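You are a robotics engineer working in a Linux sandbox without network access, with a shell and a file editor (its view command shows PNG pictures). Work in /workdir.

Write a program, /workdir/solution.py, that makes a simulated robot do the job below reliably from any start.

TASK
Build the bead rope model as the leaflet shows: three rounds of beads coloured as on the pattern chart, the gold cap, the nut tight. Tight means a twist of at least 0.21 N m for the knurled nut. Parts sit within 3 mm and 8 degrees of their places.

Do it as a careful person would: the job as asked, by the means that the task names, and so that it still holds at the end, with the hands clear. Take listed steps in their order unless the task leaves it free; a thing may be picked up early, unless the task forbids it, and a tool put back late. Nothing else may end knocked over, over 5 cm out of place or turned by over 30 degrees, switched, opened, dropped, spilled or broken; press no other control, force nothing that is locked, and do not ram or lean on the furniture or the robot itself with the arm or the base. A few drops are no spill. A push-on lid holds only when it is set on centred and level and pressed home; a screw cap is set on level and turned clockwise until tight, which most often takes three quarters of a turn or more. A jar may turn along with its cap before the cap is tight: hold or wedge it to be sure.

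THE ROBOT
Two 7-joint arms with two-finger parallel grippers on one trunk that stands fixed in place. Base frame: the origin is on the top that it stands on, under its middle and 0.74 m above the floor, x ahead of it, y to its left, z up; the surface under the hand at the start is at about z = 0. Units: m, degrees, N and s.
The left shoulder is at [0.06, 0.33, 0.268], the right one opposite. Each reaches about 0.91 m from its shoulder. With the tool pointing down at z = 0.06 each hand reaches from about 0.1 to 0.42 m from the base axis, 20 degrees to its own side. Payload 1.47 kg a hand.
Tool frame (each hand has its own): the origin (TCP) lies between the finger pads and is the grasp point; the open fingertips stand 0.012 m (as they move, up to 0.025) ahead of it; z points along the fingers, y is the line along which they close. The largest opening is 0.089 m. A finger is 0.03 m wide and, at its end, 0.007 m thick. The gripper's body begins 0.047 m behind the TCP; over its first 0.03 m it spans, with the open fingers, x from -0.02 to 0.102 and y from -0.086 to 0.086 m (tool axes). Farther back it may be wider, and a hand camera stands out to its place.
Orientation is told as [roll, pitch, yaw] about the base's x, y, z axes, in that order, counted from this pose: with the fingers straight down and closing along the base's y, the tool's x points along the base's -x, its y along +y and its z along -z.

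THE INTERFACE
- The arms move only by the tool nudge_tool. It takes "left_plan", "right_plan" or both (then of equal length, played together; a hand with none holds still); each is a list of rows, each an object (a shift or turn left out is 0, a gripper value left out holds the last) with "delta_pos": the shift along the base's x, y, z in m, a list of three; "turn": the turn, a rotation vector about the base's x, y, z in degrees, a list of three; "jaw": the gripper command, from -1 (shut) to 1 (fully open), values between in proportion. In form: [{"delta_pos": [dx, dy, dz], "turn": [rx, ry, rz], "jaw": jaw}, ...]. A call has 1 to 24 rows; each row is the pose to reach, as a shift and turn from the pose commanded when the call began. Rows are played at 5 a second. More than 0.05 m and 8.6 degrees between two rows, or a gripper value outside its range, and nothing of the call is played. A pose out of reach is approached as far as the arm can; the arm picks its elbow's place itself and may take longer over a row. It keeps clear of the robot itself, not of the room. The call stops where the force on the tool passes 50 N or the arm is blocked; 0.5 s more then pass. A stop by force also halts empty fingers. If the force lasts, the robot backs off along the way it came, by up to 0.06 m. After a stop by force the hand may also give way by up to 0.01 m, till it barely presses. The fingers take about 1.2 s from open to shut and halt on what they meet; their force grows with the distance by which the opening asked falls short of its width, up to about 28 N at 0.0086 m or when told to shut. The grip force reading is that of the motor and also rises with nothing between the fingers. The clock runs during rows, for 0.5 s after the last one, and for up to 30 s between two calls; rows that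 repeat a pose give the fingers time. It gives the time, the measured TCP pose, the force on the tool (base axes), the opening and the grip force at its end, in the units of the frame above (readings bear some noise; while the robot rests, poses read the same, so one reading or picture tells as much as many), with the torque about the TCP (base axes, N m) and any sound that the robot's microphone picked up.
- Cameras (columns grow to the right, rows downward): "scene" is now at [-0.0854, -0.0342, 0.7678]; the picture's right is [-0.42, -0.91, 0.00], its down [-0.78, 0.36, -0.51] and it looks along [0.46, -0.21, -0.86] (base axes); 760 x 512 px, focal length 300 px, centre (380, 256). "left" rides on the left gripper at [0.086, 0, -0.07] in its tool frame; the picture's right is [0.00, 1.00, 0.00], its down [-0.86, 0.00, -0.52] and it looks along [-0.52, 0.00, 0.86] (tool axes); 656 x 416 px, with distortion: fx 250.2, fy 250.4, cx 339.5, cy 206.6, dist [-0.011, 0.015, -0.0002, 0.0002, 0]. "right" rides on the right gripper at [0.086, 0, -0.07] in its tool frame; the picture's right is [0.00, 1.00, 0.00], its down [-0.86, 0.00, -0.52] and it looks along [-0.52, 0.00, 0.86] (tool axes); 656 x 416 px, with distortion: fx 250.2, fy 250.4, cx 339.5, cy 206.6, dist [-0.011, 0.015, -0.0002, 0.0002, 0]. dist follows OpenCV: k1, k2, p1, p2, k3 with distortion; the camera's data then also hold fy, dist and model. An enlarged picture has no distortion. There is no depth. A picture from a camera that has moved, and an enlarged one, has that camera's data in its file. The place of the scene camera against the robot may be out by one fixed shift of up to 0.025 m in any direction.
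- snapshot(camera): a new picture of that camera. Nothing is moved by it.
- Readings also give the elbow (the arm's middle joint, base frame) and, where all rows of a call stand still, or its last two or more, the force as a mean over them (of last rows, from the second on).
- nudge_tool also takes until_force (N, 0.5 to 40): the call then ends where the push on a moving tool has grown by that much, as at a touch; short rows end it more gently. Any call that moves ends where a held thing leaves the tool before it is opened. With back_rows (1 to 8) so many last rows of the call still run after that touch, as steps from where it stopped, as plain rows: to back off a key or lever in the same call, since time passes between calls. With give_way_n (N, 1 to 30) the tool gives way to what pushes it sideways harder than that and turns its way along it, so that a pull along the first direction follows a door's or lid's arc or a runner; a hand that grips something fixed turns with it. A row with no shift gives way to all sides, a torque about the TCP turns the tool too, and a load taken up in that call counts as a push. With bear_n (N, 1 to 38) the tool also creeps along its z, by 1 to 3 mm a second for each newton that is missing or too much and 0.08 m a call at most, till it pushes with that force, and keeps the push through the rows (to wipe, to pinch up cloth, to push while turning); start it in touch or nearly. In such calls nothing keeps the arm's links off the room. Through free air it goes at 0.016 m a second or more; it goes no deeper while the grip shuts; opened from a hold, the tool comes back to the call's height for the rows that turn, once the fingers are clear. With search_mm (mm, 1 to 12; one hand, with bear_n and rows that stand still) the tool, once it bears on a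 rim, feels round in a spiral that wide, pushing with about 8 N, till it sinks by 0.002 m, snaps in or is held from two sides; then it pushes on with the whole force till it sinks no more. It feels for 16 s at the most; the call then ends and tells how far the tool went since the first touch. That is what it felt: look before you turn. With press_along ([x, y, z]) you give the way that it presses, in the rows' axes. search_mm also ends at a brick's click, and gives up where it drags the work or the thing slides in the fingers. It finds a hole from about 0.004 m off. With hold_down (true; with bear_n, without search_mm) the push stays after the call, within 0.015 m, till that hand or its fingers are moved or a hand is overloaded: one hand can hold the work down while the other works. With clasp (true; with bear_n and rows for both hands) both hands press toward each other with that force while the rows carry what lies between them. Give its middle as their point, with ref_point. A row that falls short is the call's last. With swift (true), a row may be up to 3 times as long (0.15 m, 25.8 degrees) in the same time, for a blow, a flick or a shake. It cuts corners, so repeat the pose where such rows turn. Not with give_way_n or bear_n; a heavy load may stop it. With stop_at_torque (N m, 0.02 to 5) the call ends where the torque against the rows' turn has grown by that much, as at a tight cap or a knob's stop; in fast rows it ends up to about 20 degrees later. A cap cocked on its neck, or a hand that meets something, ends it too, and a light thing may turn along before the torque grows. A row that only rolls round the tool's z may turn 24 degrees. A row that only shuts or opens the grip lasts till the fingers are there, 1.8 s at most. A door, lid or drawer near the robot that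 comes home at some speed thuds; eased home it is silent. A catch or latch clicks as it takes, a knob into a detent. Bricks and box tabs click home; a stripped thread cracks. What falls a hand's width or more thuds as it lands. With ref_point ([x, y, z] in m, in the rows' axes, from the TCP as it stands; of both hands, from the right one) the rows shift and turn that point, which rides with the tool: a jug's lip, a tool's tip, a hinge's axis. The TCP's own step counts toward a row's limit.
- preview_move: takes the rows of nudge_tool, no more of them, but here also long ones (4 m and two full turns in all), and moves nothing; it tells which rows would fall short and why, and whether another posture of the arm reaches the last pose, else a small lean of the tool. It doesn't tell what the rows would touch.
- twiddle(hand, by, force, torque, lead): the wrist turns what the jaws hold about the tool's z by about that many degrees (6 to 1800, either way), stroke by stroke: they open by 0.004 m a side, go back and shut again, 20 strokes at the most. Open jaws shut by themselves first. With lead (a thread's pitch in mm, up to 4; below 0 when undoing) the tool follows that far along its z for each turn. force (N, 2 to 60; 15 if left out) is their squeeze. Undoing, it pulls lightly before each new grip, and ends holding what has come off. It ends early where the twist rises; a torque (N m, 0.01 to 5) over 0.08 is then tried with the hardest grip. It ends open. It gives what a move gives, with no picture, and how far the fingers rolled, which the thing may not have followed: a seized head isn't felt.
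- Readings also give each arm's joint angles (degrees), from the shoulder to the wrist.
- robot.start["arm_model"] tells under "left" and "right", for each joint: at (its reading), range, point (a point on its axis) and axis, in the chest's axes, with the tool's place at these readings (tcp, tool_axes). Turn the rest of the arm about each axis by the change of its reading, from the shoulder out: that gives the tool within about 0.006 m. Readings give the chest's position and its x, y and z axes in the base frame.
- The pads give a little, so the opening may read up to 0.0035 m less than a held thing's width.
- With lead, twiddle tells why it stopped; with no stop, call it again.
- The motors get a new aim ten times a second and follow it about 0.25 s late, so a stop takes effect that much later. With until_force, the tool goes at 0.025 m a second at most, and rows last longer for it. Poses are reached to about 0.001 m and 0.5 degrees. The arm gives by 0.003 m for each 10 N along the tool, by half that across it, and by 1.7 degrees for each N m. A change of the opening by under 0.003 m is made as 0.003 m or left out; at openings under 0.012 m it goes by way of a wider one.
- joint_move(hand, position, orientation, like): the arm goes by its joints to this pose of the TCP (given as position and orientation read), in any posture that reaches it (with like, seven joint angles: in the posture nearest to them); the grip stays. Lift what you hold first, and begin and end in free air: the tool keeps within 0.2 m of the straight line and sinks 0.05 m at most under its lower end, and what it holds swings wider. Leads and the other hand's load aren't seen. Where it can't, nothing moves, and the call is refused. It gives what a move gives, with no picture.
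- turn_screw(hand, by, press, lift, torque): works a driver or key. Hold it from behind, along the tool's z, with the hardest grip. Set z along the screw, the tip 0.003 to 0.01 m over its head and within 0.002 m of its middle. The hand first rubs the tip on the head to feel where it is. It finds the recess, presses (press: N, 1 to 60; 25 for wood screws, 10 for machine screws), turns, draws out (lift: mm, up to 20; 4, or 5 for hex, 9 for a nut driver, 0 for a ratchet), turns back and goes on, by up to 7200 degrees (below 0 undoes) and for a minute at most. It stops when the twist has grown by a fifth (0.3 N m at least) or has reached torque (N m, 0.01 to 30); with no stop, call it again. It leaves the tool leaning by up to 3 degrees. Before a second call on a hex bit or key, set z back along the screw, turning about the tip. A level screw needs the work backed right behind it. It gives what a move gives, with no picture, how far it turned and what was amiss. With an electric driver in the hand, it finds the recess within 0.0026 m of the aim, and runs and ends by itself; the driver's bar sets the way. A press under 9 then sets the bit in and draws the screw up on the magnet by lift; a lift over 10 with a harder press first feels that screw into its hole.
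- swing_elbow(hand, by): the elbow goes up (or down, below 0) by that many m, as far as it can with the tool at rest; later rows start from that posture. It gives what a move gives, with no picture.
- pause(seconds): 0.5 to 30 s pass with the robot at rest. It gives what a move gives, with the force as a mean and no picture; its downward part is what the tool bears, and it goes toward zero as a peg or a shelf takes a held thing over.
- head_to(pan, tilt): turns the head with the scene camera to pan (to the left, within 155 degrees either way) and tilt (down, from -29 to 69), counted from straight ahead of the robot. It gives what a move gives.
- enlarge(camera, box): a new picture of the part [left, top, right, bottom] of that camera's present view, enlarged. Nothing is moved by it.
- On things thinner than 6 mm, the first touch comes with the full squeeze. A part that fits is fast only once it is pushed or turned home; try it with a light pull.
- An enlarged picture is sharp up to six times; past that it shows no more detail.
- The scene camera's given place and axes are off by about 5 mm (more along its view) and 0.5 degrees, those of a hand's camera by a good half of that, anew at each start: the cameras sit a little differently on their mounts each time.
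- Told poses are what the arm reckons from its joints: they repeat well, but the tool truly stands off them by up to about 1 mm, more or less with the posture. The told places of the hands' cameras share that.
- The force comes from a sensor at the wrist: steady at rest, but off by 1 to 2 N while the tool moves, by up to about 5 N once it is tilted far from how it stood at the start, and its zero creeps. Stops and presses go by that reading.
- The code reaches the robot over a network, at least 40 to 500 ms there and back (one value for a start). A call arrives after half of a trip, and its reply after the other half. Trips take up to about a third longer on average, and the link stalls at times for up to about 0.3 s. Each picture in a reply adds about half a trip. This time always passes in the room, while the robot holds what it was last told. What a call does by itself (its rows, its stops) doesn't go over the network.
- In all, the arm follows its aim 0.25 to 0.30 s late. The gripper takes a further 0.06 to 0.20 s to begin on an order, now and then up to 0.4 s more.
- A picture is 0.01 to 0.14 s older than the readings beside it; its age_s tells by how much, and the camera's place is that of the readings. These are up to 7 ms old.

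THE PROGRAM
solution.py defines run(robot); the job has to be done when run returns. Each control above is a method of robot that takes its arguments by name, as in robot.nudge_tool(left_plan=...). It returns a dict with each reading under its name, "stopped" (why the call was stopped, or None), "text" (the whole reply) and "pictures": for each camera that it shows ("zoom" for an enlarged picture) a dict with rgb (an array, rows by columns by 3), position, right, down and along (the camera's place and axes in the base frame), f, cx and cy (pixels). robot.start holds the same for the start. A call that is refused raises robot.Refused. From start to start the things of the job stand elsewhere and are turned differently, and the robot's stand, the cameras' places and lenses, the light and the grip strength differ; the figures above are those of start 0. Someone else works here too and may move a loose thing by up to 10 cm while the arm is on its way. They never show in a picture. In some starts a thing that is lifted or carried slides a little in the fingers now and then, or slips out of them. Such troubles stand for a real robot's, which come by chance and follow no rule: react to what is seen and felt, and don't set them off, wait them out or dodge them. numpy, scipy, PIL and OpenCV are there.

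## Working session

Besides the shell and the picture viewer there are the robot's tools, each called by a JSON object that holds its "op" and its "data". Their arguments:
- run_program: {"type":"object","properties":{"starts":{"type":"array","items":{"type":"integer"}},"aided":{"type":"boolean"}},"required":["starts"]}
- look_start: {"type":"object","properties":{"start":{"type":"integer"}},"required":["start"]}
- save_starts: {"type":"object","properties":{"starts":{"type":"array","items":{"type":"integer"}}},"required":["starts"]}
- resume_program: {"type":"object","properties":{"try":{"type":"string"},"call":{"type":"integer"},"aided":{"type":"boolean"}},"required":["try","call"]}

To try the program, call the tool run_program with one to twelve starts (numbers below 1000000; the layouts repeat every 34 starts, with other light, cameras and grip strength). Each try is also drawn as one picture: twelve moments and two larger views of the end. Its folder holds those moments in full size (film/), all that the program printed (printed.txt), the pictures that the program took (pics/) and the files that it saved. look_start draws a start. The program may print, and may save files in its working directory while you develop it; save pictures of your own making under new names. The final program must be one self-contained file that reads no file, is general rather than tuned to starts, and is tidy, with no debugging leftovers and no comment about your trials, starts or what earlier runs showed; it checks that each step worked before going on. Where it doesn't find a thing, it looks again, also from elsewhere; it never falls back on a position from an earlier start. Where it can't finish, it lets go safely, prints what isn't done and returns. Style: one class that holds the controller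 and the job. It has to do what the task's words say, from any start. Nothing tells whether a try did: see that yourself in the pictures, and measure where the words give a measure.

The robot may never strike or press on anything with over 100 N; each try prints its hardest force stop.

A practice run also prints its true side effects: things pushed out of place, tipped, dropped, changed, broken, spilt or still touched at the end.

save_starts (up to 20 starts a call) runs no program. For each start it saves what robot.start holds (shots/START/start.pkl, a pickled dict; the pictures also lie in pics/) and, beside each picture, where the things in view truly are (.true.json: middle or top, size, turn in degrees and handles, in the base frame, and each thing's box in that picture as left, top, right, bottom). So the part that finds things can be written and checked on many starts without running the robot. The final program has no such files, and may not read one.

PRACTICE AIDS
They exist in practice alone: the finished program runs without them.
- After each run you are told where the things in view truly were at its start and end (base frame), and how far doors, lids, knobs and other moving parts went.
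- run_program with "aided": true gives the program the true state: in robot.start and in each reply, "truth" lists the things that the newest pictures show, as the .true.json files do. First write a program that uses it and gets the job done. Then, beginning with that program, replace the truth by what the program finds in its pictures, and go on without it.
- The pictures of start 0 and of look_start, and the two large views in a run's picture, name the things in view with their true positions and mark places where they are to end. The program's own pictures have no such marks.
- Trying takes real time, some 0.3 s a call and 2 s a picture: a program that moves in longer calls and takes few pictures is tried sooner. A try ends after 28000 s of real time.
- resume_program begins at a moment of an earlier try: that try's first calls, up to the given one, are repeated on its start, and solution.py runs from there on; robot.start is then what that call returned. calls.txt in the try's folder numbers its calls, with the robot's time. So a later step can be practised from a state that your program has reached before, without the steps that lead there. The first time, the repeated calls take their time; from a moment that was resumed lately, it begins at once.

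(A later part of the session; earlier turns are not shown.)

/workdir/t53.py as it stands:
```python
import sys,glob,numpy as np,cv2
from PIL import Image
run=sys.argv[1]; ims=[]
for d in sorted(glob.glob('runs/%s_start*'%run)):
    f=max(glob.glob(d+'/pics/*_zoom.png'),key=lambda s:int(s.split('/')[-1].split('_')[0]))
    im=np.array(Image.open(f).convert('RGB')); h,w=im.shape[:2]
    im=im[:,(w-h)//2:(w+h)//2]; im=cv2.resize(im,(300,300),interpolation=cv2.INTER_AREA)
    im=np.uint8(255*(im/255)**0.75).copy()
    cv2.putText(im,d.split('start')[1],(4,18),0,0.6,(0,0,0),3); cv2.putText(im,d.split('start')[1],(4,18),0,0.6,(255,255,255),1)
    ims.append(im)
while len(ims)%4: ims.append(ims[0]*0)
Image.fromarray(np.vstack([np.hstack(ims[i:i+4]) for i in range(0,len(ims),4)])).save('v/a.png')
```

View /workdir/v/a.png

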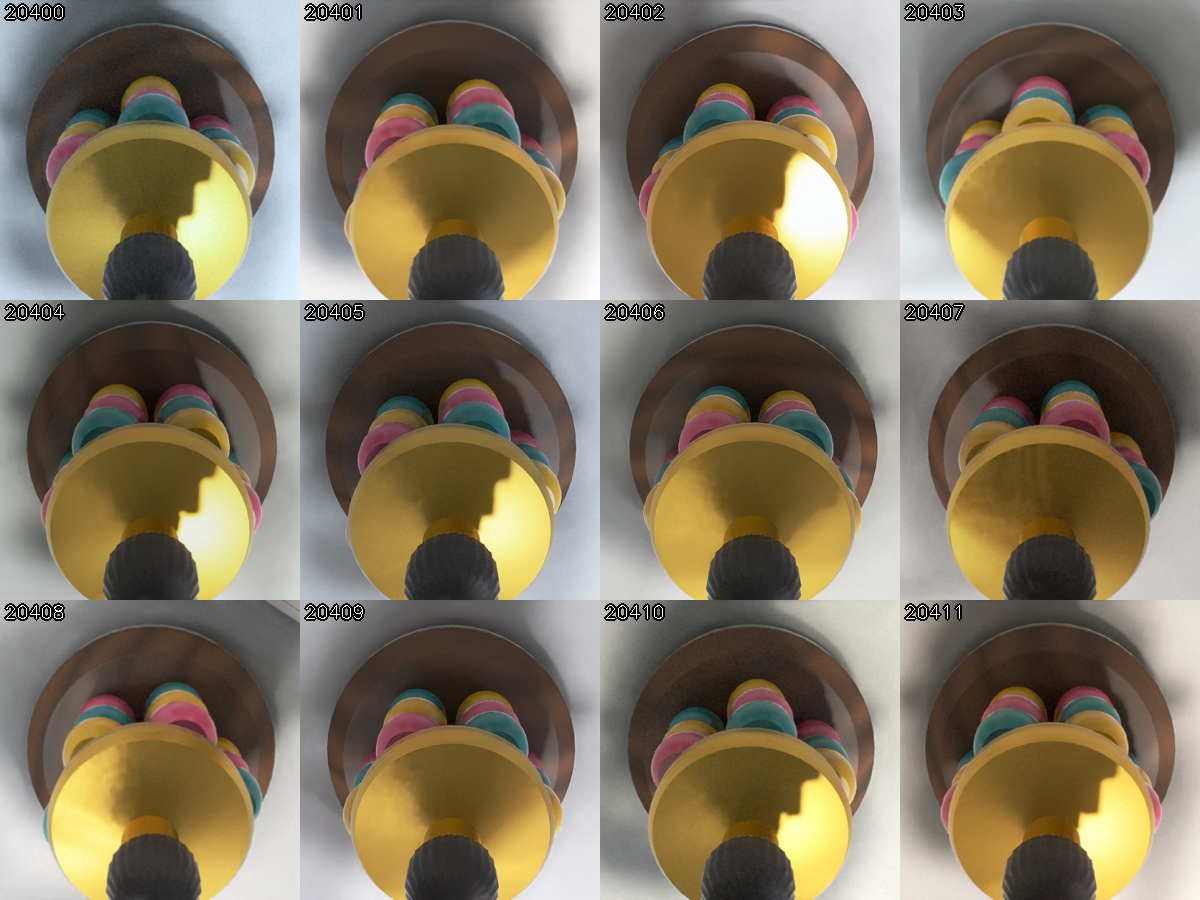

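{"op": "run_program", "data": {"starts": [20412,20413,20414,20415,20416,20417,20418,20419,20420,20421,20422,20423]}}

```text
start 20412: the program ran to its end; ended at 1276 s after 828 calls; force stops 0; side effects: none; picture: runs/043_start20412/film.png
truly, at the start (base frame, m): pin stand middle [0.474, -0.219, 0.068], turned -45.0 degrees; pink model bead middle [0.414, -0.527, 0.011], turned 165.0 degrees; yellow model bead middle [0.612, -0.48, 0.011], turned 30.0 degrees; teal model bead middle [0.58, -0.388, 0.011], turned 144.0 degrees; pink model bead middle [0.255, -0.07, 0.011], turned -6.0 degrees; yellow model bead middle [0.319, -0.211, 0.011], turned -150.0 degrees; teal model bead middle [0.494, -0.391, 0.011], turned -53.0 degrees; teal model bead middle [0.687, -0.559, 0.011], turned -119.0 degrees; pink model bead middle [0.393, -0.374, 0.011], turned -15.0 degrees; yellow model bead middle [0.216, -0.273, 0.011], turned -30.0 degrees; teal model bead middle [0.167, -0.132, 0.011], turned 157.0 degrees; pink model bead middle [0.433, -0.104, 0.011], turned -156.0 degrees; yellow model bead middle [0.563, -0.292, 0.011], turned -179.0 degrees; yellow model bead middle [0.516, -0.498, 0.011], turned 46.0 degrees; teal model bead middle [0.684, -0.275, 0.011], turned -40.0 degrees; pink model bead middle [0.345, -0.32, 0.011], turned -131.0 degrees
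truly, at the end (base frame, m): pin stand middle [0.474, -0.219, 0.068], turned -45.0 degrees; pink model bead middle [0.464, -0.251, 0.081], turned -154.0 degrees; yellow model bead middle [0.466, -0.251, 0.059], turned 81.0 degrees; teal model bead middle [0.466, -0.25, 0.037], turned -172.0 degrees; pink model bead middle [0.483, -0.187, 0.081], turned -33.0 degrees; yellow model bead middle [0.442, -0.228, 0.037], turned -163.0 degrees; teal model bead middle [0.482, -0.187, 0.037], turned -24.0 degrees; teal model bead middle [0.506, -0.21, 0.081], turned -130.0 degrees; pink model bead middle [0.451, -0.195, 0.037], turned 3.0 degrees; yellow model bead middle [0.45, -0.195, 0.081], turned -29.0 degrees; teal model bead middle [0.442, -0.227, 0.081], turned 90.0 degrees; pink model bead middle [0.498, -0.242, 0.037], turned -165.0 degrees; yellow model bead middle [0.505, -0.211, 0.037], turned -152.0 degrees; yellow model bead middle [0.482, -0.188, 0.059], turned 99.0 degrees; teal model bead middle [0.452, -0.196, 0.059], turned 1.0 degrees; pink model bead middle [0.443, -0.227, 0.059], turned -123.0 degrees
The bead rope model is built and its nut is tight: it bore 0.50 N m.

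start 20413: the program ran to its end; ended at 1091 s after 787 calls; force stops 0; side effects: none; picture: runs/043_start20413/film.png
truly, at the start (base frame, m): pin stand middle [0.358, -0.162, 0.068], turned 35.0 degrees; pink model bead middle [0.406, -0.327, 0.011], turned 111.0 degrees; yellow model bead middle [0.208, -0.268, 0.011], turned 36.0 degrees; teal model bead middle [0.508, -0.334, 0.011], turned 19.0 degrees; pink model bead middle [0.152, 0.009, 0.011], turned -56.0 degrees; yellow model bead middle [0.099, -0.156, 0.011], turned -45.0 degrees; teal model bead middle [0.618, -0.408, 0.011], turned -112.0 degrees; teal model bead middle [0.5, -0.405, 0.011], turned -53.0 degrees; pink model bead middle [0.561, -0.179, 0.011], turned -26.0 degrees; yellow model bead middle [0.384, -0.012, 0.011], turned 7.0 degrees; teal model bead middle [0.179, -0.166, 0.011], turned 124.0 degrees; pink model bead middle [0.422, -0.446, 0.011], turned -3.0 degrees; yellow model bead middle [0.487, -0.206, 0.011], turned 37.0 degrees; yellow model bead middle [0.561, -0.5, 0.011], turned -154.0 degrees; teal model bead middle [0.252, 0.132, 0.011], turned -126.0 degrees; pink model bead middle [0.123, -0.099, 0.011], turned -102.0 degrees
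truly, at the end (base frame, m): pin stand middle [0.358, -0.162, 0.068], turned 35.0 degrees; pink model bead middle [0.387, -0.175, 0.037], turned 156.0 degrees; yellow model bead middle [0.327, -0.149, 0.081], turned 31.0 degrees; teal model bead middle [0.354, -0.129, 0.037], turned 75.0 degrees; pink model bead middle [0.354, -0.128, 0.081], turned -99.0 degrees; yellow model bead middle [0.387, -0.175, 0.081], turned 43.0 degrees; teal model bead middle [0.328, -0.148, 0.059], turned -49.0 degrees; teal model bead middle [0.361, -0.194, 0.037], turned 1.0 degrees; pink model bead middle [0.327, -0.148, 0.037], turned 7.0 degrees; yellow model bead middle [0.385, -0.143, 0.037], turned 40.0 degrees; teal model bead middle [0.384, -0.143, 0.081], turned 103.0 degrees; pink model bead middle [0.361, -0.195, 0.081], turned 50.0 degrees; yellow model bead middle [0.331, -0.18, 0.037], turned 55.0 degrees; yellow model bead middle [0.361, -0.194, 0.059], turned -94.0 degrees; teal model bead middle [0.388, -0.174, 0.059], turned -136.0 degrees; pink model bead middle [0.384, -0.142, 0.059], turned -136.0 degrees
The bead rope model is built and its nut is tight: it bore 0.43 N m.

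start 20414: the program ran to its end; ended at 1076 s after 817 calls; force stops 0; side effects: none; picture: runs/043_start20414/film.png
truly, at the start (base frame, m): pin stand middle [0.479, -0.205, 0.068], turned -35.0 degrees; pink model bead middle [0.404, -0.335, 0.011], turned 32.0 degrees; yellow model bead middle [0.659, -0.607, 0.011], turned -66.0 degrees; teal model bead middle [0.581, -0.38, 0.011], turned 121.0 degrees; pink model bead middle [0.059, -0.112, 0.011], turned 176.0 degrees; yellow model bead middle [0.44, -0.036, 0.011], turned -58.0 degrees; teal model bead middle [0.724, -0.52, 0.011], turned -25.0 degrees; teal model bead middle [0.625, -0.251, 0.011], turned -3.0 degrees; pink model bead middle [0.332, -0.268, 0.011], turned 168.0 degrees; yellow model bead middle [0.139, -0.064, 0.011], turned 170.0 degrees; teal model bead middle [0.17, 0.003, 0.011], turned -162.0 degrees; pink model bead middle [0.239, -0.094, 0.011], turned 21.0 degrees; yellow model bead middle [0.27, -0.152, 0.011], turned 146.0 degrees; yellow model bead middle [0.54, -0.48, 0.011], turned -30.0 degrees; teal model bead middle [0.259, -0.328, 0.011], turned -37.0 degrees; pink model bead middle [0.467, -0.384, 0.011], turned 65.0 degrees
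truly, at the end (base frame, m): pin stand middle [0.48, -0.205, 0.068], turned -35.0 degrees; pink model bead middle [0.452, -0.186, 0.037], turned 80.0 degrees; yellow model bead middle [0.452, -0.187, 0.081], turned -19.0 degrees; teal model bead middle [0.477, -0.238, 0.037], turned 146.0 degrees; yellow model bead middle [0.482, -0.173, 0.059], turned -69.0 degrees; teal model bead middle [0.452, -0.186, 0.059], turned 20.0 degrees; teal model bead middle [0.483, -0.171, 0.037], turned 20.0 degrees; pink model bead middle [0.45, -0.219, 0.059], turned 175.0 degrees; yellow model bead middle [0.506, -0.224, 0.081], turned 126.0 degrees; teal model bead middle [0.506, -0.224, 0.059], turned 171.0 degrees; pink model bead middle [0.482, -0.173, 0.081], turned 6.0 degrees; yellow model bead middle [0.509, -0.191, 0.037], turned 137.0 degrees; yellow model bead middle [0.477, -0.237, 0.059], turned 14.0 degrees; teal model bead middle [0.449, -0.219, 0.081], turned -24.0 degrees; pink model bead middle [0.509, -0.191, 0.059], turned 103.0 degrees; yellow model bead middle [0.449, -0.219, 0.037], turned 18.0 degrees
The bead rope model is built and its nut is tight: it bore 0.41 N m.

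start 20415: the program ran to its end; ended at 1200 s after 768 calls; force stops 0; side effects: none; picture: runs/043_start20415/film.png
truly, at the start (base frame, m): pin stand middle [0.485, -0.145, 0.068], turned -44.0 degrees; pink model bead middle [0.595, -0.501, 0.011], turned 122.0 degrees; yellow model bead middle [0.516, -0.453, 0.011], turned 165.0 degrees; teal model bead middle [0.636, -0.229, 0.011], turned 40.0 degrees; pink model bead middle [0.267, -0.1, 0.011], turned 133.0 degrees; yellow model bead middle [0.291, -0.155, 0.011], turned 63.0 degrees; teal model bead middle [0.516, -0.532, 0.011], turned 113.0 degrees; teal model bead middle [0.357, -0.116, 0.011], turned -65.0 degrees; pink model bead middle [0.464, -0.497, 0.011], turned 22.0 degrees; yellow model bead middle [0.057, -0.118, 0.011], turned 145.0 degrees; teal model bead middle [0.216, -0.007, 0.011], turned 70.0 degrees; pink model bead middle [0.272, 0.061, 0.011], turned -28.0 degrees; yellow model bead middle [0.513, -0.348, 0.011], turned 53.0 degrees; yellow model bead middle [0.327, -0.44, 0.011], turned -165.0 degrees; teal model bead middle [0.44, -0.252, 0.011], turned 20.0 degrees; pink model bead middle [0.357, -0.257, 0.011], turned -38.0 degrees
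truly, at the end (base frame, m): pin stand middle [0.485, -0.145, 0.068], turned -44.0 degrees; pink model bead middle [0.492, -0.112, 0.081], turned 177.0 degrees; yellow model bead middle [0.492, -0.113, 0.059], turned -138.0 degrees; teal model bead middle [0.509, -0.167, 0.059], turned 69.0 degrees; pink model bead middle [0.461, -0.122, 0.037], turned 105.0 degrees; yellow model bead middle [0.516, -0.136, 0.037], turned 81.0 degrees; teal model bead middle [0.516, -0.135, 0.081], turned 136.0 degrees; teal model bead middle [0.492, -0.113, 0.037], turned -68.0 degrees; pink model bead middle [0.516, -0.135, 0.059], turned 90.0 degrees; yellow model bead middle [0.46, -0.122, 0.081], turned -59.0 degrees; teal model bead middle [0.453, -0.154, 0.081], turned 29.0 degrees; pink model bead middle [0.452, -0.154, 0.059], turned -86.0 degrees; yellow model bead middle [0.452, -0.154, 0.037], turned 80.0 degrees; yellow model bead middle [0.477, -0.177, 0.059], turned -107.0 degrees; teal model bead middle [0.477, -0.177, 0.037], turned 51.0 degrees; pink model bead middle [0.508, -0.167, 0.037], turned -16.0 degrees
Trying again: a part slipped out of the fingers
The bead rope model is built and its nut is tight: it bore 0.51 N m.

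start 20416: the program ran to its end; ended at 1124 s after 773 calls; force stops 0; side effects: none; picture: runs/043_start20416/film.png
truly, at the start (base frame, m): pin stand middle [0.534, -0.209, 0.068], turned 139.0 degrees; pink model bead middle [0.404, -0.358, 0.011], turned 106.0 degrees; yellow model bead middle [0.647, -0.477, 0.011], turned 130.0 degrees; teal model bead middle [0.598, -0.386, 0.011], turned -131.0 degrees; pink model bead middle [0.395, -0.109, 0.011], turned -126.0 degrees; yellow model bead middle [0.531, -0.407, 0.011], turned -123.0 degrees; teal model bead middle [0.778, -0.465, 0.011], turned -135.0 degrees; teal model bead middle [0.449, -0.064, 0.011], turned -151.0 degrees; pink model bead middle [0.577, -0.486, 0.011], turned -129.0 degrees; yellow model bead middle [0.283, -0.102, 0.011], turned -177.0 degrees; teal model bead middle [0.344, -0.226, 0.011], turned -115.0 degrees; pink model bead middle [0.411, -0.273, 0.011], turned 147.0 degrees; yellow model bead middle [0.339, -0.313, 0.011], turned 108.0 degrees; yellow model bead middle [0.657, -0.363, 0.011], turned 22.0 degrees; teal model bead middle [0.375, -0.057, 0.011], turned -115.0 degrees; pink model bead middle [0.272, -0.377, 0.011], turned 89.0 degrees
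truly, at the end (base frame, m): pin stand middle [0.534, -0.209, 0.068], turned 139.0 degrees; pink model bead middle [0.51, -0.188, 0.037], turned 141.0 degrees; yellow model bead middle [0.56, -0.23, 0.081], turned -107.0 degrees; teal model bead middle [0.541, -0.177, 0.037], turned -91.0 degrees; pink model bead middle [0.565, -0.198, 0.059], turned -85.0 degrees; yellow model bead middle [0.565, -0.198, 0.037], turned -98.0 degrees; teal model bead middle [0.566, -0.198, 0.081], turned 50.0 degrees; teal model bead middle [0.529, -0.241, 0.037], turned -165.0 degrees; pink model bead middle [0.541, -0.176, 0.081], turned -80.0 degrees; yellow model bead middle [0.529, -0.241, 0.059], turned 164.0 degrees; teal model bead middle [0.56, -0.231, 0.059], turned -107.0 degrees; pink model bead middle [0.559, -0.23, 0.037], turned 161.0 degrees; yellow model bead middle [0.541, -0.177, 0.059], turned 141.0 degrees; yellow model bead middle [0.504, -0.22, 0.037], turned 42.0 degrees; teal model bead middle [0.51, -0.187, 0.059], turned -118.0 degrees; pink model bead middle [0.528, -0.241, 0.081], turned 98.0 degrees
The bead rope model is built and its nut is tight: it bore 0.54 N m.

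start 20417: the program ran to its end; ended at 1478 s after 914 calls; force stops 0; side effects: none; picture: runs/043_start20417/film.png
truly, at the start (base frame, m): pin stand middle [0.517, -0.187, 0.068], turned 55.0 degrees; pink model bead middle [0.39, -0.258, 0.011], turned 65.0 degrees; yellow model bead middle [0.593, -0.437, 0.011], turned -55.0 degrees; teal model bead middle [0.735, -0.539, 0.011], turned -36.0 degrees; pink model bead middle [0.235, -0.292, 0.011], turned -5.0 degrees; yellow model bead middle [0.434, -0.091, 0.011], turned 164.0 degrees; teal model bead middle [0.638, -0.358, 0.011], turned 81.0 degrees; teal model bead middle [0.517, -0.581, 0.011], turned -133.0 degrees; pink model bead middle [0.402, -0.374, 0.011], turned 91.0 degrees; yellow model bead middle [0.139, -0.004, 0.011], turned 104.0 degrees; teal model bead middle [0.158, -0.33, 0.011], turned 30.0 degrees; pink model bead middle [0.168, -0.184, 0.011], turned 142.0 degrees; yellow model bead middle [0.462, -0.404, 0.011], turned -79.0 degrees; yellow model bead middle [0.629, -0.495, 0.011], turned 121.0 degrees; teal model bead middle [0.205, -0.141, 0.011], turned -69.0 degrees; pink model bead middle [0.311, -0.156, 0.011], turned 2.0 degrees
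truly, at the end (base frame, m): pin stand middle [0.517, -0.187, 0.068], turned 54.0 degrees; pink model bead middle [0.532, -0.217, 0.037], turned 90.0 degrees; yellow model bead middle [0.536, -0.16, 0.059], turned -12.0 degrees; teal model bead middle [0.484, -0.183, 0.081], turned -154.0 degrees; pink model bead middle [0.536, -0.16, 0.081], turned -155.0 degrees; yellow model bead middle [0.485, -0.184, 0.037], turned 171.0 degrees; teal model bead middle [0.537, -0.16, 0.037], turned 136.0 degrees; teal model bead middle [0.504, -0.156, 0.059], turned -72.0 degrees; pink model bead middle [0.484, -0.184, 0.059], turned 128.0 degrees; yellow model bead middle [0.503, -0.157, 0.081], turned -177.0 degrees; teal model bead middle [0.551, -0.19, 0.081], turned 15.0 degrees; pink model bead middle [0.498, -0.214, 0.081], turned 125.0 degrees; yellow model bead middle [0.55, -0.19, 0.037], turned -33.0 degrees; yellow model bead middle [0.498, -0.213, 0.059], turned 167.0 degrees; teal model bead middle [0.531, -0.216, 0.059], turned -144.0 degrees; pink model bead middle [0.503, -0.157, 0.037], turned 4.0 degrees
Trying again: a part slipped out of the fingers
Trying again: a part slipped out of the fingers
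The bead rope model is built and its nut is tight: it bore 0.43 N m.

start 20418: the program ran to its end; ended at 1124 s after 840 calls; force stops 0; side effects: none; picture: runs/043_start20418/film.png
truly, at the start (base frame, m): pin stand middle [0.416, -0.228, 0.068], turned -138.0 degrees; pink model bead middle [0.658, -0.355, 0.011], turned -130.0 degrees; yellow model bead middle [0.615, -0.502, 0.011], turned 144.0 degrees; teal model bead middle [0.48, -0.406, 0.011], turned -33.0 degrees; pink model bead middle [0.269, -0.264, 0.011], turned -91.0 degrees; yellow model bead middle [0.252, 0.01, 0.011], turned -110.0 degrees; teal model bead middle [0.595, -0.606, 0.011], turned 166.0 degrees; teal model bead middle [0.35, -0.381, 0.011], turned -77.0 degrees; pink model bead middle [0.582, -0.333, 0.011], turned 94.0 degrees; yellow model bead middle [0.179, -0.055, 0.011], turned 42.0 degrees; teal model bead middle [0.533, -0.297, 0.011], turned 150.0 degrees; pink model bead middle [0.246, -0.183, 0.011], turned 72.0 degrees; yellow model bead middle [0.2, -0.306, 0.011], turned 48.0 degrees; yellow model bead middle [0.529, -0.181, 0.011], turned -15.0 degrees; teal model bead middle [0.089, -0.118, 0.011], turned 150.0 degrees; pink model bead middle [0.186, -0.114, 0.011], turned -41.0 degrees
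truly, at the end (base frame, m): pin stand middle [0.416, -0.228, 0.068], turned -138.0 degrees; pink model bead middle [0.422, -0.26, 0.081], turned -109.0 degrees; yellow model bead middle [0.422, -0.261, 0.059], turned -165.0 degrees; teal model bead middle [0.447, -0.238, 0.059], turned 34.0 degrees; pink model bead middle [0.446, -0.238, 0.037], turned -95.0 degrees; yellow model bead middle [0.441, -0.206, 0.037], turned -140.0 degrees; teal model bead middle [0.384, -0.218, 0.059], turned -137.0 degrees; teal model bead middle [0.422, -0.26, 0.037], turned -35.0 degrees; pink model bead middle [0.391, -0.251, 0.059], turned 109.0 degrees; yellow model bead middle [0.409, -0.197, 0.059], turned 21.0 degrees; teal model bead middle [0.409, -0.196, 0.037], turned 156.0 degrees; pink model bead middle [0.384, -0.219, 0.037], turned 55.0 degrees; yellow model bead middle [0.383, -0.218, 0.081], turned 43.0 degrees; yellow model bead middle [0.392, -0.251, 0.037], turned -26.0 degrees; teal model bead middle [0.392, -0.251, 0.081], turned 3.0 degrees; pink model bead middle [0.408, -0.197, 0.081], turned -59.0 degrees
The bead rope model is built and its nut is tight: it bore 0.46 N m.

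start 20419: the program ran to its end; ended at 1196 s after 790 calls; force stops 0; side effects: none; picture: runs/043_start20419/film.png
truly, at the start (base frame, m): pin stand middle [0.404, -0.062, 0.068], turned -50.0 degrees; pink model bead middle [0.455, -0.17, 0.011], turned -97.0 degrees; yellow model bead middle [0.396, -0.546, 0.011], turned -66.0 degrees; teal model bead middle [0.535, -0.554, 0.011], turned 60.0 degrees; pink model bead middle [0.06, -0.23, 0.011], turned -49.0 degrees; yellow model bead middle [0.245, 0.0, 0.011], turned -128.0 degrees; teal model bead middle [0.304, -0.227, 0.011], turned -93.0 degrees; teal model bead middle [0.561, -0.303, 0.011], turned 114.0 degrees; pink model bead middle [0.478, -0.401, 0.011], turned -47.0 degrees; yellow model bead middle [0.255, -0.079, 0.011], turned 94.0 degrees; teal model bead middle [0.427, -0.319, 0.011], turned 163.0 degrees; pink model bead middle [0.138, -0.165, 0.011], turned -123.0 degrees; yellow model bead middle [0.482, -0.237, 0.011], turned -41.0 degrees; yellow model bead middle [0.27, -0.282, 0.011], turned 113.0 degrees; teal model bead middle [0.33, -0.161, 0.011], turned -146.0 degrees; pink model bead middle [0.575, -0.418, 0.011], turned 138.0 degrees
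truly, at the end (base frame, m): pin stand middle [0.404, -0.061, 0.068], turned -50.0 degrees; pink model bead middle [0.425, -0.086, 0.037], turned -79.0 degrees; yellow model bead middle [0.382, -0.036, 0.081], turned 24.0 degrees; teal model bead middle [0.372, -0.067, 0.081], turned 127.0 degrees; pink model bead middle [0.392, -0.092, 0.081], turned -84.0 degrees; teal model bead middle [0.414, -0.03, 0.037], turned -67.0 degrees; teal model bead middle [0.435, -0.056, 0.081], turned -141.0 degrees; pink model bead middle [0.382, -0.037, 0.037], turned 17.0 degrees; yellow model bead middle [0.372, -0.068, 0.037], turned 78.0 degrees; teal model bead middle [0.383, -0.036, 0.059], turned -160.0 degrees; pink model bead middle [0.415, -0.029, 0.081], turned 58.0 degrees; yellow model bead middle [0.414, -0.031, 0.059], turned -5.0 degrees; teal model bead middle [0.392, -0.093, 0.037], turned -118.0 degrees; pink model bead middle [0.372, -0.068, 0.059], turned -153.0 degrees; yellow model bead middle [0.392, -0.092, 0.059], turned 175.0 degrees; gold end cap middle [0.403, -0.061, 0.109], turned -152.0 degrees
The bead rope model is built and its nut is tight: it bore 0.33 N m.

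start 20420: the program ran to its end; ended at 1332 s after 864 calls; force stops 0; side effects: none; picture: runs/043_start20420/film.png
truly, at the start (base frame, m): pin stand middle [0.474, -0.219, 0.068], turned -45.0 degrees; pink model bead middle [0.552, -0.323, 0.011], turned -95.0 degrees; yellow model bead middle [0.62, -0.247, 0.011], turned 77.0 degrees; teal model bead middle [0.358, -0.442, 0.011], turned 97.0 degrees; pink model bead middle [0.176, 0.055, 0.011], turned -103.0 degrees; yellow model bead middle [0.4, -0.008, 0.011], turned 106.0 degrees; teal model bead middle [0.565, -0.146, 0.011], turned 127.0 degrees; teal model bead middle [0.475, -0.069, 0.011], turned -142.0 degrees; pink model bead middle [0.697, -0.534, 0.011], turned -158.0 degrees; yellow model bead middle [0.305, 0.068, 0.011], turned -149.0 degrees; teal model bead middle [0.196, -0.286, 0.011], turned -120.0 degrees; pink model bead middle [0.185, -0.098, 0.011], turned -24.0 degrees; yellow model bead middle [0.314, -0.149, 0.011], turned -39.0 degrees; yellow model bead middle [0.634, -0.582, 0.011], turned -57.0 degrees; teal model bead middle [0.371, -0.361, 0.011], turned -22.0 degrees; pink model bead middle [0.584, -0.451, 0.011], turned -143.0 degrees
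truly, at the end (base frame, m): pin stand middle [0.474, -0.219, 0.068], turned -45.0 degrees; pink model bead middle [0.497, -0.242, 0.037], turned -60.0 degrees; yellow model bead middle [0.443, -0.227, 0.037], turned 83.0 degrees; teal model bead middle [0.497, -0.242, 0.059], turned 163.0 degrees; pink model bead middle [0.465, -0.252, 0.081], turned -178.0 degrees; yellow model bead middle [0.466, -0.25, 0.059], turned 106.0 degrees; teal model bead middle [0.451, -0.196, 0.059], turned 5.0 degrees; teal model bead middle [0.465, -0.25, 0.037], turned -123.0 degrees; pink model bead middle [0.482, -0.187, 0.081], turned -124.0 degrees; yellow model bead middle [0.498, -0.242, 0.081], turned -179.0 degrees; teal model bead middle [0.442, -0.227, 0.081], turned -122.0 degrees; pink model bead middle [0.507, -0.211, 0.059], turned -38.0 degrees; yellow model bead middle [0.483, -0.187, 0.059], turned -38.0 degrees; yellow model bead middle [0.451, -0.197, 0.081], turned -15.0 degrees; teal model bead middle [0.482, -0.187, 0.037], turned 9.0 degrees; pink model bead middle [0.442, -0.228, 0.059], turned -132.0 degrees
The bead rope model is built and its nut is tight: it bore 0.44 N m.

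start 20421: the program ran to its end; ended at 1285 s after 817 calls; force stops 0; side effects: none; picture: runs/043_start20421/film.png
truly, at the start (base frame, m): pin stand middle [0.376, -0.174, 0.068], turned -45.0 degrees; pink model bead middle [0.421, -0.328, 0.011], turned -131.0 degrees; yellow model bead middle [0.224, -0.354, 0.011], turned 7.0 degrees; teal model bead middle [0.592, -0.296, 0.011], turned -138.0 degrees; pink model bead middle [0.149, 0.083, 0.011], turned -49.0 degrees; yellow model bead middle [0.036, 0.123, 0.011], turned -11.0 degrees; teal model bead middle [0.621, -0.385, 0.011], turned 88.0 degrees; teal model bead middle [0.442, -0.041, 0.011], turned 74.0 degrees; pink model bead middle [0.292, -0.318, 0.011], turned -161.0 degrees; yellow model bead middle [0.164, -0.255, 0.011], turned -104.0 degrees; teal model bead middle [0.29, 0.104, 0.011], turned -127.0 degrees; pink model bead middle [0.121, -0.126, 0.011], turned -90.0 degrees; yellow model bead middle [0.491, -0.313, 0.011], turned 52.0 degrees; yellow model bead middle [0.528, -0.482, 0.011], turned 84.0 degrees; teal model bead middle [0.589, -0.151, 0.011], turned 111.0 degrees; pink model bead middle [0.508, -0.131, 0.011], turned -100.0 degrees
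truly, at the end (base frame, m): pin stand middle [0.376, -0.174, 0.068], turned -45.0 degrees; pink model bead middle [0.345, -0.183, 0.059], turned -114.0 degrees; yellow model bead middle [0.4, -0.197, 0.081], turned 68.0 degrees; teal model bead middle [0.399, -0.197, 0.059], turned -101.0 degrees; teal model bead middle [0.344, -0.183, 0.081], turned 111.0 degrees; teal model bead middle [0.367, -0.205, 0.037], turned 55.0 degrees; pink model bead middle [0.407, -0.165, 0.059], turned -115.0 degrees; yellow model bead middle [0.353, -0.151, 0.081], turned -115.0 degrees; teal model bead middle [0.352, -0.152, 0.059], turned -157.0 degrees; pink model bead middle [0.384, -0.142, 0.081], turned -145.0 degrees; yellow model bead middle [0.344, -0.182, 0.037], turned 68.0 degrees; yellow model bead middle [0.385, -0.142, 0.059], turned 144.0 degrees; teal model bead middle [0.385, -0.141, 0.037], turned 137.0 degrees; pink model bead middle [0.399, -0.196, 0.037], turned -63.0 degrees; yellow model bead middle [0.407, -0.164, 0.037], turned -108.0 degrees; teal model bead middle [0.408, -0.164, 0.081], turned 165.0 degrees
The bead rope model is built and its nut is tight: it bore 0.49 N m.

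start 20422: the program ran to its end; ended at 1489 s after 832 calls; force stops 0; side effects: none; picture: runs/043_start20422/film.png
truly, at the start (base frame, m): pin stand middle [0.497, -0.242, 0.068], turned -58.0 degrees; pink model bead middle [0.565, -0.624, 0.011], turned -7.0 degrees; yellow model bead middle [0.696, -0.482, 0.011], turned -88.0 degrees; teal model bead middle [0.688, -0.251, 0.011], turned -63.0 degrees; pink model bead middle [0.276, -0.181, 0.011], turned -162.0 degrees; yellow model bead middle [0.172, -0.064, 0.011], turned 26.0 degrees; teal model bead middle [0.469, -0.466, 0.011], turned -142.0 degrees; teal model bead middle [0.623, -0.545, 0.011], turned -98.0 degrees; pink model bead middle [0.403, -0.578, 0.011], turned 108.0 degrees; yellow model bead middle [0.45, -0.11, 0.011], turned 89.0 degrees; teal model bead middle [0.152, -0.211, 0.011], turned 164.0 degrees; pink model bead middle [0.223, -0.243, 0.011], turned 133.0 degrees; yellow model bead middle [0.538, -0.11, 0.011], turned 38.0 degrees; yellow model bead middle [0.734, -0.389, 0.011], turned 120.0 degrees; teal model bead middle [0.344, -0.284, 0.011], turned -44.0 degrees; pink model bead middle [0.635, -0.358, 0.011], turned -176.0 degrees
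truly, at the end (base frame, m): pin stand middle [0.497, -0.243, 0.068], turned -58.0 degrees; pink model bead middle [0.512, -0.213, 0.081], turned 32.0 degrees; yellow model bead middle [0.514, -0.27, 0.081], turned -34.0 degrees; teal model bead middle [0.482, -0.272, 0.037], turned -47.0 degrees; pink model bead middle [0.464, -0.243, 0.059], turned -167.0 degrees; yellow model bead middle [0.479, -0.215, 0.081], turned -42.0 degrees; teal model bead middle [0.515, -0.27, 0.059], turned -86.0 degrees; teal model bead middle [0.464, -0.244, 0.081], turned -60.0 degrees; pink model bead middle [0.529, -0.241, 0.059], turned 153.0 degrees; yellow model bead middle [0.53, -0.241, 0.037], turned 91.0 degrees; teal model bead middle [0.53, -0.241, 0.081], turned 118.0 degrees; pink model bead middle [0.481, -0.272, 0.081], turned -34.0 degrees; yellow model bead middle [0.465, -0.243, 0.037], turned 27.0 degrees; yellow model bead middle [0.482, -0.271, 0.059], turned 162.0 degrees; teal model bead middle [0.513, -0.213, 0.037], turned -32.0 degrees; pink model bead middle [0.479, -0.215, 0.037], turned -154.0 degrees
Trying again: a part slipped out of the fingers
The bead rope model is built and its nut is tight: it bore 0.38 N m.

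start 20423: the program ran to its end; ended at 1125 s after 784 calls; force stops 0; side effects: none; picture: runs/043_start20423/film.png
truly, at the start (base frame, m): pin stand middle [0.468, -0.25, 0.068], turned -41.0 degrees; pink model bead middle [0.71, -0.443, 0.011], turned -107.0 degrees; yellow model bead middle [0.535, -0.544, 0.011], turned 37.0 degrees; teal model bead middle [0.48, -0.401, 0.011], turned 133.0 degrees; pink model bead middle [0.238, -0.165, 0.011], turned 37.0 degrees; yellow model bead middle [0.173, 0.075, 0.011], turned -159.0 degrees; teal model bead middle [0.429, -0.444, 0.011], turned -49.0 degrees; teal model bead middle [0.665, -0.366, 0.011], turned 58.0 degrees; pink model bead middle [0.511, -0.598, 0.011], turned 67.0 degrees; yellow model bead middle [0.601, -0.206, 0.011], turned -89.0 degrees; teal model bead middle [0.418, -0.368, 0.011], turned -160.0 degrees; pink model bead middle [0.37, 0.043, 0.011], turned -163.0 degrees; yellow model bead middle [0.57, -0.312, 0.011], turned -54.0 degrees; yellow model bead middle [0.303, -0.419, 0.011], turned -110.0 degrees; teal model bead middle [0.641, -0.296, 0.011], turned 147.0 degrees; pink model bead middle [0.347, -0.218, 0.011], turned 168.0 degrees
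truly, at the end (base frame, m): pin stand middle [0.468, -0.25, 0.068], turned -41.0 degrees; pink model bead middle [0.499, -0.24, 0.059], turned -67.0 degrees; yellow model bead middle [0.462, -0.283, 0.059], turned 83.0 degrees; teal model bead middle [0.493, -0.271, 0.059], turned 164.0 degrees; pink model bead middle [0.443, -0.229, 0.037], turned 26.0 degrees; yellow model bead middle [0.493, -0.272, 0.081], turned 156.0 degrees; teal model bead middle [0.437, -0.262, 0.081], turned -19.0 degrees; teal model bead middle [0.5, -0.24, 0.081], turned 89.0 degrees; pink model bead middle [0.474, -0.219, 0.081], turned 129.0 degrees; yellow model bead middle [0.437, -0.262, 0.037], turned -111.0 degrees; teal model bead middle [0.474, -0.218, 0.037], turned -129.0 degrees; pink model bead middle [0.437, -0.261, 0.059], turned 156.0 degrees; yellow model bead middle [0.499, -0.239, 0.037], turned -29.0 degrees; yellow model bead middle [0.474, -0.219, 0.059], turned -65.0 degrees; pink model bead middle [0.493, -0.271, 0.037], turned 169.0 degrees; yellow model bead middle [0.443, -0.229, 0.081], turned -108.0 degrees
The bead rope model is built and its nut is tight: it bore 0.48 N m.
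```

```bash
cd /workdir && rm -f v/a.png; python3 t53.py 043
```

```text
(no output)
```

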